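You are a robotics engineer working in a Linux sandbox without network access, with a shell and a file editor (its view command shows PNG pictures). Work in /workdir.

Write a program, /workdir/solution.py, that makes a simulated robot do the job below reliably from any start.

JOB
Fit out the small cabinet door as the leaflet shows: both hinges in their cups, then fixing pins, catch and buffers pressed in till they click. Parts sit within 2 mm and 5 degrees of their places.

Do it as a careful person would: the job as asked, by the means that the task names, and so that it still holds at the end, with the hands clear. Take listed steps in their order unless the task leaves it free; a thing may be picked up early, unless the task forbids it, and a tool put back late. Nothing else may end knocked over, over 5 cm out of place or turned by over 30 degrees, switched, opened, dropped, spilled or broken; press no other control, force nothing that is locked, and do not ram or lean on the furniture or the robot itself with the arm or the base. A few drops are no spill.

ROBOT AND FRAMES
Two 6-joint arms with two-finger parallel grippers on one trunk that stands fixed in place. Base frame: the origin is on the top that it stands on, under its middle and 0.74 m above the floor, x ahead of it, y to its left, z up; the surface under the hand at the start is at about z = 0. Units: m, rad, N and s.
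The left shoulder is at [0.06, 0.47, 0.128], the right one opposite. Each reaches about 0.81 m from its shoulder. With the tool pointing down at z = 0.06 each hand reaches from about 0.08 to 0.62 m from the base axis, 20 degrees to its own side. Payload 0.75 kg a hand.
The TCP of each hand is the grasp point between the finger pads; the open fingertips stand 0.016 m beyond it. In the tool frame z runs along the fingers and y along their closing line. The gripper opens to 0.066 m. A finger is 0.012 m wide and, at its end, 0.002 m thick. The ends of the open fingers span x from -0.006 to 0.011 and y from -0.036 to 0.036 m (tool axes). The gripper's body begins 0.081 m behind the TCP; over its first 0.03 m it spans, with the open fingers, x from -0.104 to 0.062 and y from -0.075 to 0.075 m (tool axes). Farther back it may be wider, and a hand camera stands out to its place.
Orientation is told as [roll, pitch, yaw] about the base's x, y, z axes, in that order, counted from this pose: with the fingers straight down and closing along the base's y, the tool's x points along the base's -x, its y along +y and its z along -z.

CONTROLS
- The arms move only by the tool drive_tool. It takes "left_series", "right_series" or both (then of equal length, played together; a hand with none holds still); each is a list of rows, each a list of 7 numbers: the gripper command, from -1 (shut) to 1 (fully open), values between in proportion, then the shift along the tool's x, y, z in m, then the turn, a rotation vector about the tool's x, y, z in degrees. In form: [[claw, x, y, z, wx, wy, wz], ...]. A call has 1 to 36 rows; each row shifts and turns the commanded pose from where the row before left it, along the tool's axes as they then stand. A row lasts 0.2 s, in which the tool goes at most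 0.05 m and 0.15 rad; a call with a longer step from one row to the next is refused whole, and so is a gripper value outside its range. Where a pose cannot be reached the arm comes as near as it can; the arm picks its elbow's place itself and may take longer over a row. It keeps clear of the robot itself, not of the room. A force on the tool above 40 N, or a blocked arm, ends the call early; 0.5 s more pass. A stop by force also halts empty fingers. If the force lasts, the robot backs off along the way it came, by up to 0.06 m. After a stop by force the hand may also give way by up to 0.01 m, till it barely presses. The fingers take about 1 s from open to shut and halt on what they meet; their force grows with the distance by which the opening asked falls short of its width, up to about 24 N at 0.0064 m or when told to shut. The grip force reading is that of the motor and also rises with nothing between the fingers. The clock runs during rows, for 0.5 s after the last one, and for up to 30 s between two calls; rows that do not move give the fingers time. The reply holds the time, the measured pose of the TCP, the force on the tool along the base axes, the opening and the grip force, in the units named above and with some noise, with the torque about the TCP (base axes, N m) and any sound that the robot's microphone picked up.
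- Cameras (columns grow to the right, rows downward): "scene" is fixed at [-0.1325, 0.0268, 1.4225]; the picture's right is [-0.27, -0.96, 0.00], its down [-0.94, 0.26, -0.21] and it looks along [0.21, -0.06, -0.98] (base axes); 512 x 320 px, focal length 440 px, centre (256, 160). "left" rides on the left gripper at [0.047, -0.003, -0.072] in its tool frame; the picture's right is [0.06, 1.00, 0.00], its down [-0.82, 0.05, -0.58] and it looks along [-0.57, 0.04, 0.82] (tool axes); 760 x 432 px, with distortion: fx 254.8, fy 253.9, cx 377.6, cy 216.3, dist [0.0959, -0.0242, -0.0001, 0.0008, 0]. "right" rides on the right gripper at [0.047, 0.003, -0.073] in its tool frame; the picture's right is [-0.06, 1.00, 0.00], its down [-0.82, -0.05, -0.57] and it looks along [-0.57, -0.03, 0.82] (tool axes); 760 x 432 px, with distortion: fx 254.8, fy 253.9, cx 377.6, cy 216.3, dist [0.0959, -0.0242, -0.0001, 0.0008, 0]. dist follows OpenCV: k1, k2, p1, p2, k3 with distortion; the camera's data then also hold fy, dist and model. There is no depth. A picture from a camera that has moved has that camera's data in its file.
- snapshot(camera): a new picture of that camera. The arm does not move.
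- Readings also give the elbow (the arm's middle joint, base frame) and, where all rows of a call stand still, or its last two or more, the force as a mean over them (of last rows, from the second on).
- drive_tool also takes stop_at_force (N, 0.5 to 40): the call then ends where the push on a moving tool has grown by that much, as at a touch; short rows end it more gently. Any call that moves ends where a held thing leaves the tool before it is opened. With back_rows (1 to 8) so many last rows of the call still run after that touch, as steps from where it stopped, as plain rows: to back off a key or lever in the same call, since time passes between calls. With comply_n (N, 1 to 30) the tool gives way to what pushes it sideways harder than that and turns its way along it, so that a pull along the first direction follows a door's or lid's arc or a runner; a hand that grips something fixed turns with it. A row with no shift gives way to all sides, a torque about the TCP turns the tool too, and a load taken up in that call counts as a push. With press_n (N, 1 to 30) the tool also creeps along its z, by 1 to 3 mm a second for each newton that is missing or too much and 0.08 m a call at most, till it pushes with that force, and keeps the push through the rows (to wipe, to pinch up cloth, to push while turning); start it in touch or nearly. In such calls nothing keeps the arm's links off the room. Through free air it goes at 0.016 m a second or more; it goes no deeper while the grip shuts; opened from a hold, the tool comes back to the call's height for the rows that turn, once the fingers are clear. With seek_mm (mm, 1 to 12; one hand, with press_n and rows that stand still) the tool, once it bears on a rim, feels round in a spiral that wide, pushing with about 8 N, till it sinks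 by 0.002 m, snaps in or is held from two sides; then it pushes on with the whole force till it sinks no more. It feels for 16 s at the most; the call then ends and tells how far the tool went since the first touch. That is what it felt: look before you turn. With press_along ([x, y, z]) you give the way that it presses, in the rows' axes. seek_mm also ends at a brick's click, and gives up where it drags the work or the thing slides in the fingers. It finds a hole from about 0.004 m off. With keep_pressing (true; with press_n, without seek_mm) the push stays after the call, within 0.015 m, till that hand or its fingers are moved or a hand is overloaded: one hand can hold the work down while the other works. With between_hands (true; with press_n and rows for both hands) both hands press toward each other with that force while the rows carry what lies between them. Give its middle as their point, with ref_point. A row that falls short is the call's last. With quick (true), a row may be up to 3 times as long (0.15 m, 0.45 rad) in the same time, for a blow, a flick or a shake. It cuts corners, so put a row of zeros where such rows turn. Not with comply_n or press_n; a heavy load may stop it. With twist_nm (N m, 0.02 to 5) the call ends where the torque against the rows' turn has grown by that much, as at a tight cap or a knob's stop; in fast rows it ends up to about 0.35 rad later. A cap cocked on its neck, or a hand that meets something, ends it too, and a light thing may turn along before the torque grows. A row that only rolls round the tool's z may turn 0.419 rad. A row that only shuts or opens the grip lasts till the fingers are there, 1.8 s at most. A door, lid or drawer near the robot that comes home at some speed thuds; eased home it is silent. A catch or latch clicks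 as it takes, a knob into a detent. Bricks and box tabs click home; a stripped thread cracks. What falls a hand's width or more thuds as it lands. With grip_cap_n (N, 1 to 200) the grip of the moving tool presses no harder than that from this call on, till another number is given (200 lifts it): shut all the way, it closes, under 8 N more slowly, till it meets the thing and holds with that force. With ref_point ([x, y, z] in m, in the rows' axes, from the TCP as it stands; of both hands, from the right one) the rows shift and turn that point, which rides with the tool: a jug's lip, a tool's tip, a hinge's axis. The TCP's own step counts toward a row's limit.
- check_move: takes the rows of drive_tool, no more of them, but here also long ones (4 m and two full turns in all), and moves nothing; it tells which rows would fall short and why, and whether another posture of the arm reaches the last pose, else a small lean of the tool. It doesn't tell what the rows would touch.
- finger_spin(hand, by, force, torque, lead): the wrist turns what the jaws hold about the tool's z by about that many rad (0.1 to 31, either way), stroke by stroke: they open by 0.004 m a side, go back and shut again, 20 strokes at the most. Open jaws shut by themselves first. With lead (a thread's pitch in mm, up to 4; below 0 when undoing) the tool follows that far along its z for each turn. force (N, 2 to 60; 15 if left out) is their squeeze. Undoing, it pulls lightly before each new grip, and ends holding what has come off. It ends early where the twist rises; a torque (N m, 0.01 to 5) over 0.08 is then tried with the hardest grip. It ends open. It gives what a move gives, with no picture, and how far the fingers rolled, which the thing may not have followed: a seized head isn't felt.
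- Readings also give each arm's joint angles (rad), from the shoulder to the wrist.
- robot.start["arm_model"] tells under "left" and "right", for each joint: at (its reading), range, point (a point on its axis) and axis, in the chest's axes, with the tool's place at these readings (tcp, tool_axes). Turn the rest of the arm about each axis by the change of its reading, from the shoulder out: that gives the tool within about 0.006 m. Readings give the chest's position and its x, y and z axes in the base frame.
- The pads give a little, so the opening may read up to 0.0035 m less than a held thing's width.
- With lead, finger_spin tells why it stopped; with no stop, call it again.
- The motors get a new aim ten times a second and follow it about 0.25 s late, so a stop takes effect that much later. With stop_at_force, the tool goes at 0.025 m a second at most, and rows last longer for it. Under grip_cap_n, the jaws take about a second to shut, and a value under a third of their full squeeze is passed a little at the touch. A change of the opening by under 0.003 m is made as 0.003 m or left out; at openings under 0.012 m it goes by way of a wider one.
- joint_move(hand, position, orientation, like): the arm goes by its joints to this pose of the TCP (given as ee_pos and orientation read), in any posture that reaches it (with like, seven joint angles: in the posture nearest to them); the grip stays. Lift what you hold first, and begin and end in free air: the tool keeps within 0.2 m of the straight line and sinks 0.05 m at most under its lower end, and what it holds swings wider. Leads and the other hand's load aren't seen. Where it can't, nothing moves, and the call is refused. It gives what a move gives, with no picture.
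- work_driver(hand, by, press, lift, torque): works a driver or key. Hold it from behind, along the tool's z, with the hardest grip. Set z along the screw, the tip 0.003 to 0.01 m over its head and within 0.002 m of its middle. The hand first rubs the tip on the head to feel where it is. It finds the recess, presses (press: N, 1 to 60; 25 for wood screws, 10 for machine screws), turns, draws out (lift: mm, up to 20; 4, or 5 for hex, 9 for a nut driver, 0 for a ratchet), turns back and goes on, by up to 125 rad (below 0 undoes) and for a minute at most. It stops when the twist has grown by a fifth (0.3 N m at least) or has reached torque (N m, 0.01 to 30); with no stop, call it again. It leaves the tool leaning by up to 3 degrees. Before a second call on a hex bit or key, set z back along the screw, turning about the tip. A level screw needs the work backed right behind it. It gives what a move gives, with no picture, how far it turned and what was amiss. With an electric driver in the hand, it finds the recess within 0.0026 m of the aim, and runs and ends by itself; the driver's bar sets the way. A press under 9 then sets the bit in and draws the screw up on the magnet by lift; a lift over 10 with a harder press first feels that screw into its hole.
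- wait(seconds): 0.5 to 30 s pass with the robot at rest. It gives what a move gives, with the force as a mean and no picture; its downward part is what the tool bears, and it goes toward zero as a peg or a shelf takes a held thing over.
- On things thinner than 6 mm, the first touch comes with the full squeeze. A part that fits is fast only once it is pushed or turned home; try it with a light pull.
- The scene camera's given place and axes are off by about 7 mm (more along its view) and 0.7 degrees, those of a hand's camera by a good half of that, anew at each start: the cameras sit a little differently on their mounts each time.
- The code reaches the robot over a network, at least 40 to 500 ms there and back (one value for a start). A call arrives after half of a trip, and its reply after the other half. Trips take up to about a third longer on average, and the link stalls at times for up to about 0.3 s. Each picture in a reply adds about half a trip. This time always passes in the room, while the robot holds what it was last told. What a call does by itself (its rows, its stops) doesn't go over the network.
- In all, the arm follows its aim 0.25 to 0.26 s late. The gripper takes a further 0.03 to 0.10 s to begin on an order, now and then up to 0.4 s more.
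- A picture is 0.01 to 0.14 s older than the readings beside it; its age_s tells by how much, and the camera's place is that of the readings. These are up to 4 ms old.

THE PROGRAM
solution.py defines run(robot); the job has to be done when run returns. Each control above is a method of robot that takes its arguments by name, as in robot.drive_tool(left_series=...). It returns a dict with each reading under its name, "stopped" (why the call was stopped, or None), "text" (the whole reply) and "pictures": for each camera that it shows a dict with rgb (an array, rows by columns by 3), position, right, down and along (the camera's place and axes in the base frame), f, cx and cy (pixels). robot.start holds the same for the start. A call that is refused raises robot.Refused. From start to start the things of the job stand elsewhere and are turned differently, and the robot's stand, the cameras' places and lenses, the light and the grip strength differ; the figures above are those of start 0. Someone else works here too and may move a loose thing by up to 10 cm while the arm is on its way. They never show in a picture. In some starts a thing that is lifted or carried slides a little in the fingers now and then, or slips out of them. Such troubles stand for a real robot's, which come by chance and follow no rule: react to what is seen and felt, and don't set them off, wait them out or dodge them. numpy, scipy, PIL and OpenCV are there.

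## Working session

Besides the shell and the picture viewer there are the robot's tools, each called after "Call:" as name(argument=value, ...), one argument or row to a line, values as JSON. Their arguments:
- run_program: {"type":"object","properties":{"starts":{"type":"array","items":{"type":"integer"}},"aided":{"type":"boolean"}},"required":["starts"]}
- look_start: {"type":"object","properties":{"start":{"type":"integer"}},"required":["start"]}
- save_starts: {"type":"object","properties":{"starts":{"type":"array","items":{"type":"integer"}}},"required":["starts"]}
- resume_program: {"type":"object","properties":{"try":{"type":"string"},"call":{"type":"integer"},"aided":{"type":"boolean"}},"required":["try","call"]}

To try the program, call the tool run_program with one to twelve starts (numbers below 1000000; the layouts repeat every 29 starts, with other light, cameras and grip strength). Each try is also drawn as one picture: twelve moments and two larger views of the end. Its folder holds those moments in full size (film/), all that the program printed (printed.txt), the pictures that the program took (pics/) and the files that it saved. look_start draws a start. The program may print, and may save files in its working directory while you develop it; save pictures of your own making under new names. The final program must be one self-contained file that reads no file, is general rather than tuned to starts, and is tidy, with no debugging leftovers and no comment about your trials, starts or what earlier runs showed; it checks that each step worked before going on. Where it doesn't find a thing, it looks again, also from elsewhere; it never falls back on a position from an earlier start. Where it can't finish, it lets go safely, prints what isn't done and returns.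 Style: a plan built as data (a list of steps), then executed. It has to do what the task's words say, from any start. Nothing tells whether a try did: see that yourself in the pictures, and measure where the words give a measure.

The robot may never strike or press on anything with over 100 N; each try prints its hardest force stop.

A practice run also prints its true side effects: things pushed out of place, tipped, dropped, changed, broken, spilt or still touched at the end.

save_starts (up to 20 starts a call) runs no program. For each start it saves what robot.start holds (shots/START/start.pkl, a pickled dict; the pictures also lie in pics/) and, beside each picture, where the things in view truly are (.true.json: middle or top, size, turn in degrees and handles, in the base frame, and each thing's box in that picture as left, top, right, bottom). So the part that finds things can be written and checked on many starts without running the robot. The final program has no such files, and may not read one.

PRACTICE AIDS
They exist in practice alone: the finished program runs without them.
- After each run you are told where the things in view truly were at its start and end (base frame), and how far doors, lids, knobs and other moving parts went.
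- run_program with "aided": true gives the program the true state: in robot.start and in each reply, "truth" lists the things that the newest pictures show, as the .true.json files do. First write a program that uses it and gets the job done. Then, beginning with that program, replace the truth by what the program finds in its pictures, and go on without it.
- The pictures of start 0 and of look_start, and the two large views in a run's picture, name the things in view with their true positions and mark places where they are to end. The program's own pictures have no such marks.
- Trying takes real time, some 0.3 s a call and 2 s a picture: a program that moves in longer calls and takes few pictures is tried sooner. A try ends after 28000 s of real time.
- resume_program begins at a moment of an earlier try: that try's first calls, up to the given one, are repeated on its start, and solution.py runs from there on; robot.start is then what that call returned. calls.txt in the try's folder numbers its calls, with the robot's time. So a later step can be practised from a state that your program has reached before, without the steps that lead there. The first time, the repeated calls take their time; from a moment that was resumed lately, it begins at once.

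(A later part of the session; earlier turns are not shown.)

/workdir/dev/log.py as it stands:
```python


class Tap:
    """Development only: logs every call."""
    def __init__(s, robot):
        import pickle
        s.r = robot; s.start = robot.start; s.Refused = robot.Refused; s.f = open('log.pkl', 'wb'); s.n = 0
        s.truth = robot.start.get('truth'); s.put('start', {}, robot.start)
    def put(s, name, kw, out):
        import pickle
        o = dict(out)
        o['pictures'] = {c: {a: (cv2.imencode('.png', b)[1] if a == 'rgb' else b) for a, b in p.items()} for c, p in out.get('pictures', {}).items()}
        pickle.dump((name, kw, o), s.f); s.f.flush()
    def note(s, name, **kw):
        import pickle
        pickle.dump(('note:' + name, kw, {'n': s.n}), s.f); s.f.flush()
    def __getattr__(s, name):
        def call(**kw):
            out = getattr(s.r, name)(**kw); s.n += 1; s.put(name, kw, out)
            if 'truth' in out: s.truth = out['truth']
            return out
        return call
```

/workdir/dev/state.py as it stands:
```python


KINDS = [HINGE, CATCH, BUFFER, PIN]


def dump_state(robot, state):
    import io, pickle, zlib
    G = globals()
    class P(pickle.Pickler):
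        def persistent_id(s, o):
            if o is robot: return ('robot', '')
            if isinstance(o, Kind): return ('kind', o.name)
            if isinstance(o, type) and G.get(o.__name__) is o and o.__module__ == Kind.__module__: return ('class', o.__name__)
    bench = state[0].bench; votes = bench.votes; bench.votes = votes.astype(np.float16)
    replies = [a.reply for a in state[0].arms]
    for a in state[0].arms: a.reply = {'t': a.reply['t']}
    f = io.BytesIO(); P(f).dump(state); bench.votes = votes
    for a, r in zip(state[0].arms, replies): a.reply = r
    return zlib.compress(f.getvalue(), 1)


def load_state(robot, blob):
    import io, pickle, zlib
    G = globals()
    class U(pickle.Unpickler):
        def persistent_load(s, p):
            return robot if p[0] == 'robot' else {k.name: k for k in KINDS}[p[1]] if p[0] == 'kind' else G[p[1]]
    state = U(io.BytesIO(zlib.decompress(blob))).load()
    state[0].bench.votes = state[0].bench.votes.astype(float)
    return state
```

```bash
cd /workdir && grep -c "slipped" runs/0[34]*/printed.txt | grep -v ":0"; grep -h "slipped" runs/0[1-4]*/printed.txt | sed 's/[0-9]:/:/' | sort | uniq -c | sort -rn | head -20; ls dev; cat mk.sh
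```

```text
runs/032_start5812/printed.txt:1
runs/032_start8709/printed.txt:1
runs/033_start11608/printed.txt:1
runs/034_start11613/printed.txt:1
runs/034_start11616/printed.txt:1
runs/034_start11619/printed.txt:1
runs/035_start22/printed.txt:1
runs/038_start55/printed.txt:1
runs/038_start56/printed.txt:1
runs/040_start58011/printed.txt:1
runs/040_start58024/printed.txt:1
runs/041_start1/printed.txt:7
runs/041_start10/printed.txt:2
runs/041_start12/printed.txt:4
runs/041_start3/printed.txt:3
runs/041_start5/printed.txt:7
runs/041_start58024/printed.txt:3
runs/041_start6/printed.txt:3
runs/041_start8/printed.txt:2
runs/042_start10/printed.txt:5
runs/042_start12/printed.txt:3
runs/042_start14/printed.txt:2
runs/042_start16/printed.txt:1
runs/042_start17/printed.txt:3
runs/042_start19/printed.txt:3
runs/042_start58024/printed.txt:2
runs/042_start8/printed.txt:2
runs/043_start87003/printed.txt:1
runs/043_start87014/printed.txt:4
runs/043_start87019/printed.txt:1
     35 fixing pin : the pin slipped out of the fingers
     16 hinge : the hinge slipped out of the fingers
     15 the hinge slipped out of the fingers
      9 buffer : the buffer slipped out of the fingers
      5 catch: the catch slipped out of the fingers
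      4 the pin slipped out of the fingers
      2 the catch slipped out of the fingers
      1 the buffer slipped out of the fingers
base.py
blob.py
common.py
e1.py
e2.py
e3.py
e4.py
e5.py
e6.py
e7.py
exp_drag.py
exp_foot.py
exp_waist.py
inject.py
kin.py
log.py
probe.py
resume.py
state.py
trace.py
vis0.py
#!/bin/sh
# dev build: library + logging (+ optional files); "final" builds the plain program
cd /workdir
if [ "$1" = final ]; then cat src/*.py > solution.py; else cat src/*.py dev/log.py dev/state.py "$@" dev/trace.py > solution.py; fi
python3 -c "import ast;ast.parse(open('solution.py').read())" && wc -l solution.py
```

```bash
cd /workdir && cat dev/probe.py; for s in 87006 87021 87026; do tail -1 runs/043_start$s/calls.txt; done
```

```text
def run(robot):
    seen = {}
    for side in ("left", "right"):
        robot.start["pictures"] = robot.snapshot(camera=side)["pictures"]
        arm = Arm(robot, side)
        home = arm.q.copy()
        arm.open_to(OPENING)
        for place, az in (((0.24, 0.15, 0.15), 50), ((0.31, 0.15, 0.14), 50)):
            tool = frame(np.array(place) * [1, arm.outward, 1], tool_axes(-arm.outward * az * DEG))
            arm.follow(arm.joint_line(arm.q, arm.joints_at(tool)))
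            for thing in robot.snapshot(camera=side)["truth"]:
                if "centre" in thing:
                    seen[(thing["name"], *np.round(thing["centre"][:2], 2))] = thing["centre"]
        arm.follow(arm.joint_line(arm.q, home))
    door = next(np.array(v) for k, v in seen.items() if k[0] == "small cabinet door")
    print("; ".join("%s %s" % (k[0].split()[-1], np.round((np.array(v) - door * [1, 1, 0]) * 1000).astype(int).tolist())
                    for k, v in sorted(seen.items()) if k[0].split()[-1] in ("hinge", "pin", "catch", "buffer")))
837 1272.4 s drive_tool
877 1355.0 s drive_tool
880 1453.7 s drive_tool
```

```bash
cd /workdir && cp solution.py /workdir/final_c.py.bak && cat src/*.py dev/probe.py > solution.py && md5sum solution.py
```

```text
947cf97eb51e333766a707ca0bbb5ac9  solution.py
```

Call:
resume_program(
  try="043_start87026",
  call=880,
  aided=true,
)

```text
start 87026: the program ran to its end; ended at 1474 s after 14 calls; force stops 0; side effects: none; picture: runs/044_start87026/film.png
truly, at the start (base frame, m): pin-on hinge middle [0.161, 0.248, 0.015], turned -153.0 degrees; pin-on hinge middle [0.277, 0.351, 0.013], turned -114.0 degrees; fixing pin middle [0.342, -0.179, 0.006], turned -117.0 degrees; fixing pin middle [0.385, -0.253, 0.006], turned -19.0 degrees; fixing pin middle [0.24, -0.403, 0.006], turned 73.0 degrees; fixing pin middle [0.44, -0.338, 0.006], turned -1.0 degrees; door buffer middle [0.107, -0.35, 0.008], turned 160.0 degrees; door buffer middle [0.309, -0.161, 0.008], turned -90.0 degrees; press-in catch middle [0.151, -0.199, 0.008], turned 68.0 degrees
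truly, at the end (base frame, m): pin-on hinge middle [0.381, 0.116, 0.022], turned -90.0 degrees; pin-on hinge middle [0.381, -0.065, 0.022], turned -90.0 degrees; fixing pin middle [0.351, -0.039, 0.019], turned 131.0 degrees; fixing pin middle [0.351, 0.089, 0.019], turned -151.0 degrees; fixing pin middle [0.351, 0.141, 0.019], turned 91.0 degrees; fixing pin middle [0.351, -0.091, 0.019], turned -149.0 degrees; press-in catch middle [0.198, 0.025, 0.021], turned -90.0 degrees; cabinet door leaflet middle [0.533, -0.08, 0.133], turned -95.0 degrees; small cabinet door middle [0.28, 0.025, 0.009], turned -90.0 degrees
buffer [-88, -130, 19]; buffer [-89, 130, 19]; pin [71, -116, 19]; pin [71, -64, 19]; pin [71, 64, 19]; pin [71, 116, 19]; hinge [101, -90, 22]; hinge [101, 91, 22]; catch [-82, 0, 21]
```

Call:
resume_program(
  try="043_start87006",
  call=837,
  aided=true,
)

```text
start 87006: the program ran to its end; ended at 1291 s after 14 calls; force stops 0; side effects: none; picture: runs/045_start87006/film.png
truly, at the start (base frame, m): pin-on hinge middle [0.26, 0.288, 0.013], turned -9.0 degrees; pin-on hinge middle [0.241, 0.453, 0.015], turned -144.0 degrees; fixing pin middle [0.068, -0.133, 0.006], turned 110.0 degrees; fixing pin middle [0.343, -0.292, 0.006], turned 11.0 degrees; fixing pin middle [0.139, -0.27, 0.006], turned 54.0 degrees; fixing pin middle [0.112, -0.029, 0.006], turned -77.0 degrees; door buffer middle [0.128, -0.229, 0.008], turned -19.0 degrees; door buffer middle [0.231, -0.387, 0.008], turned 24.0 degrees; press-in catch middle [0.337, -0.403, 0.008], turned 39.0 degrees; fittings box leaflet middle [0.509, 0.87, 0.133], turned -90.0 degrees
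truly, at the end (base frame, m): pin-on hinge middle [0.381, -0.065, 0.021], turned -90.0 degrees; pin-on hinge middle [0.381, 0.115, 0.021], turned -90.0 degrees; fixing pin middle [0.351, 0.089, 0.019], turned -91.0 degrees; fixing pin middle [0.351, 0.141, 0.019], turned 77.0 degrees; fixing pin middle [0.351, -0.091, 0.019], turned -180.0 degrees; fixing pin middle [0.351, -0.04, 0.019], turned 121.0 degrees; door buffer middle [0.191, -0.105, 0.019], turned 16.0 degrees; press-in catch middle [0.198, 0.025, 0.021], turned -90.0 degrees; small cabinet door middle [0.28, 0.025, 0.009], turned -90.0 degrees
buffer [-89, -130, 19]; buffer [-88, 130, 19]; pin [71, -116, 19]; pin [71, -65, 19]; pin [71, 64, 19]; pin [71, 116, 19]; hinge [101, -90, 21]; hinge [101, 90, 21]; catch [-82, 0, 21]
```

Call:
resume_program(
  try="043_start87021",
  call=877,
  aided=true,
)

```text
start 87021: the program ran to its end; ended at 1374 s after 14 calls; force stops 0; side effects: none; picture: runs/046_start87021/film.png
truly, at the start (base frame, m): pin-on hinge middle [0.137, 0.291, 0.015], turned -116.0 degrees; pin-on hinge middle [0.407, 0.331, 0.015], turned 41.0 degrees; fixing pin middle [0.216, -0.332, 0.006], turned -180.0 degrees; fixing pin middle [0.4, -0.241, 0.006], turned -153.0 degrees; door buffer middle [0.324, -0.198, 0.008], turned -136.0 degrees; door buffer middle [0.25, -0.218, 0.008], turned -15.0 degrees; press-in catch middle [0.348, -0.365, 0.008], turned -68.0 degrees
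truly, at the end (base frame, m): pin-on hinge middle [0.381, 0.115, 0.021], turned -90.0 degrees; pin-on hinge middle [0.382, -0.065, 0.022], turned -90.0 degrees; fixing pin middle [0.352, -0.091, 0.019], turned -46.0 degrees; fixing pin middle [0.352, 0.141, 0.019], turned 154.0 degrees; fixing pin middle [0.352, -0.039, 0.019], turned 90.0 degrees; fixing pin middle [0.352, 0.089, 0.019], turned 152.0 degrees; door buffer middle [0.193, -0.105, 0.019], turned -1.0 degrees; press-in catch middle [0.198, 0.025, 0.021], turned -90.0 degrees; small cabinet door middle [0.28, 0.025, 0.009], turned -90.0 degrees
buffer [-87, -130, 19]; buffer [-88, 130, 19]; pin [72, -116, 19]; pin [72, -64, 19]; pin [72, 64, 19]; pin [72, 116, 19]; hinge [102, -90, 22]; hinge [101, 90, 21]; catch [-82, 0, 21]
```

```bash
cd /workdir && for s in 87001 87012 87022; do tail -1 runs/043_start$s/calls.txt; done
```

```text
845 1185.2 s drive_tool
889 1322.2 s drive_tool
937 1530.6 s drive_tool
```

Call:
resume_program(
  try="043_start87001",
  call=845,
  aided=true,
)

```text
start 87001: the program ran to its end; ended at 1201 s after 14 calls; force stops 0; side effects: none; picture: runs/047_start87001/film.png
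truly, at the start (base frame, m): pin-on hinge middle [0.181, 0.231, 0.015], turned 0.0 degrees; pin-on hinge middle [0.305, 0.244, 0.015], turned -118.0 degrees; fixing pin middle [0.043, -0.238, 0.006], turned 64.0 degrees; fixing pin middle [0.354, -0.337, 0.006], turned 114.0 degrees; fixing pin middle [0.129, -0.085, 0.006], turned 89.0 degrees; door buffer middle [0.228, -0.241, 0.008], turned -109.0 degrees; press-in catch middle [0.107, -0.164, 0.008], turned -69.0 degrees; cabinet door leaflet middle [0.544, 0.131, 0.133], turned -82.0 degrees
truly, at the end (base frame, m): pin-on hinge middle [0.381, -0.065, 0.021], turned -90.0 degrees; pin-on hinge middle [0.381, 0.116, 0.022], turned -89.0 degrees; fixing pin middle [0.351, 0.09, 0.019], turned -63.0 degrees; fixing pin middle [0.352, -0.09, 0.019], turned -24.0 degrees; fixing pin middle [0.351, 0.142, 0.02], turned -165.0 degrees; fixing pin middle [0.352, -0.039, 0.019], turned 177.0 degrees; door buffer middle [0.192, 0.155, 0.019], turned 43.0 degrees; door buffer middle [0.192, -0.105, 0.019], turned 0.0 degrees; press-in catch middle [0.198, 0.025, 0.021], turned -90.0 degrees; cabinet door leaflet middle [0.544, 0.131, 0.133], turned -82.0 degrees; small cabinet door middle [0.28, 0.025, 0.009], turned -90.0 degrees
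buffer [-88, -130, 19]; buffer [-88, 130, 19]; pin [72, -115, 19]; pin [72, -64, 19]; pin [71, 65, 19]; pin [71, 117, 20]; hinge [101, -90, 21]; hinge [101, 91, 22]; catch [-82, 0, 21]
```

Call:
resume_program(
  try="043_start87012",
  call=889,
  aided=true,
)

```text
start 87012: the program ran to its end; ended at 1341 s after 14 calls; force stops 0; side effects: none; picture: runs/048_start87012/film.png
truly, at the start (base frame, m): pin-on hinge middle [0.076, 0.234, 0.015], turned -130.0 degrees; pin-on hinge middle [0.276, 0.278, 0.013], turned -56.0 degrees; fixing pin middle [0.353, -0.306, 0.006], turned -154.0 degrees; fixing pin middle [0.228, -0.452, 0.006], turned -45.0 degrees; door buffer middle [0.248, -0.403, 0.008], turned 37.0 degrees; press-in catch middle [0.137, -0.216, 0.008], turned 27.0 degrees; small cabinet door middle [0.28, 0.025, 0.009], turned -90.0 degrees; fittings box leaflet middle [0.508, 0.87, 0.133], turned -90.0 degrees
truly, at the end (base frame, m): pin-on hinge middle [0.382, 0.115, 0.022], turned -89.0 degrees; pin-on hinge middle [0.382, -0.065, 0.022], turned -90.0 degrees; fixing pin middle [0.352, -0.091, 0.019], turned -31.0 degrees; fixing pin middle [0.352, 0.141, 0.019], turned -135.0 degrees; fixing pin middle [0.352, 0.089, 0.019], turned -118.0 degrees; fixing pin middle [0.352, -0.039, 0.019], turned 141.0 degrees; door buffer middle [0.193, -0.105, 0.019], turned 1.0 degrees; press-in catch middle [0.199, 0.025, 0.021], turned -90.0 degrees; small cabinet door middle [0.281, 0.025, 0.009], turned -90.0 degrees
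buffer [-88, -130, 19]; buffer [-88, 130, 19]; pin [71, -116, 19]; pin [71, -64, 19]; pin [71, 64, 19]; pin [71, 116, 19]; hinge [101, -90, 22]; hinge [101, 90, 22]; catch [-82, 0, 21]
```

Call:
resume_program(
  try="043_start87022",
  call=937,
  aided=true,
)

```text
start 87022: the program ran to its end; ended at 1551 s after 14 calls; force stops 0; side effects: none; picture: runs/049_start87022/film.png
truly, at the start (base frame, m): pin-on hinge middle [0.139, 0.254, 0.015], turned -139.0 degrees; pin-on hinge middle [0.326, 0.449, 0.015], turned -171.0 degrees; fixing pin middle [0.324, -0.277, 0.006], turned 66.0 degrees; fixing pin middle [0.227, -0.406, 0.006], turned 71.0 degrees; press-in catch middle [0.227, -0.291, 0.008], turned 105.0 degrees; small cabinet door middle [0.28, 0.025, 0.009], turned -90.0 degrees; cabinet door leaflet middle [0.506, 0.118, 0.133], turned -90.0 degrees
truly, at the end (base frame, m): pin-on hinge middle [0.382, -0.065, 0.022], turned -90.0 degrees; pin-on hinge middle [0.382, 0.115, 0.022], turned -90.0 degrees; fixing pin middle [0.352, -0.039, 0.019], turned -180.0 degrees; fixing pin middle [0.352, -0.091, 0.019], turned -179.0 degrees; fixing pin middle [0.352, 0.141, 0.02], turned 135.0 degrees; fixing pin middle [0.352, 0.089, 0.019], turned -121.0 degrees; door buffer middle [0.193, -0.105, 0.019], turned -103.0 degrees; press-in catch middle [0.199, 0.025, 0.021], turned -90.0 degrees; cabinet door leaflet middle [0.506, 0.118, 0.133], turned -90.0 degrees; small cabinet door middle [0.281, 0.025, 0.009], turned -90.0 degrees
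buffer [-88, -130, 19]; buffer [-88, 130, 19]; pin [71, -116, 19]; pin [71, -64, 19]; pin [71, 64, 19]; pin [71, 116, 20]; hinge [101, -90, 22]; hinge [101, 90, 22]; catch [-82, 0, 21]
```

```bash
cd /workdir && cp /tmp/final_c.py solution.py && md5sum solution.py runs/043_start87001/solution.py && grep -n -i -E "truth|open\(|pickle|\.load|\.save|imwrite" solution.py; tail -12 solution.py
```

```text
4a2daae74e5b935938f18f7fa8e21c4a  solution.py
4a2daae74e5b935938f18f7fa8e21c4a  runs/043_start87001/solution.py

def run(robot):
    fitter, plan = Fitter(robot), make_plan()
    try:
        fitter.calibrate()
        fitter.survey()
        fitter.work_through(plan)
    except SETBACKS as trouble:
        print(trouble)
    fitter.recover()
    undone = [step.name for step in plan if not step.done]
    print("Not done: " + ", ".join(undone) if undone else "The door is fitted out.")
```

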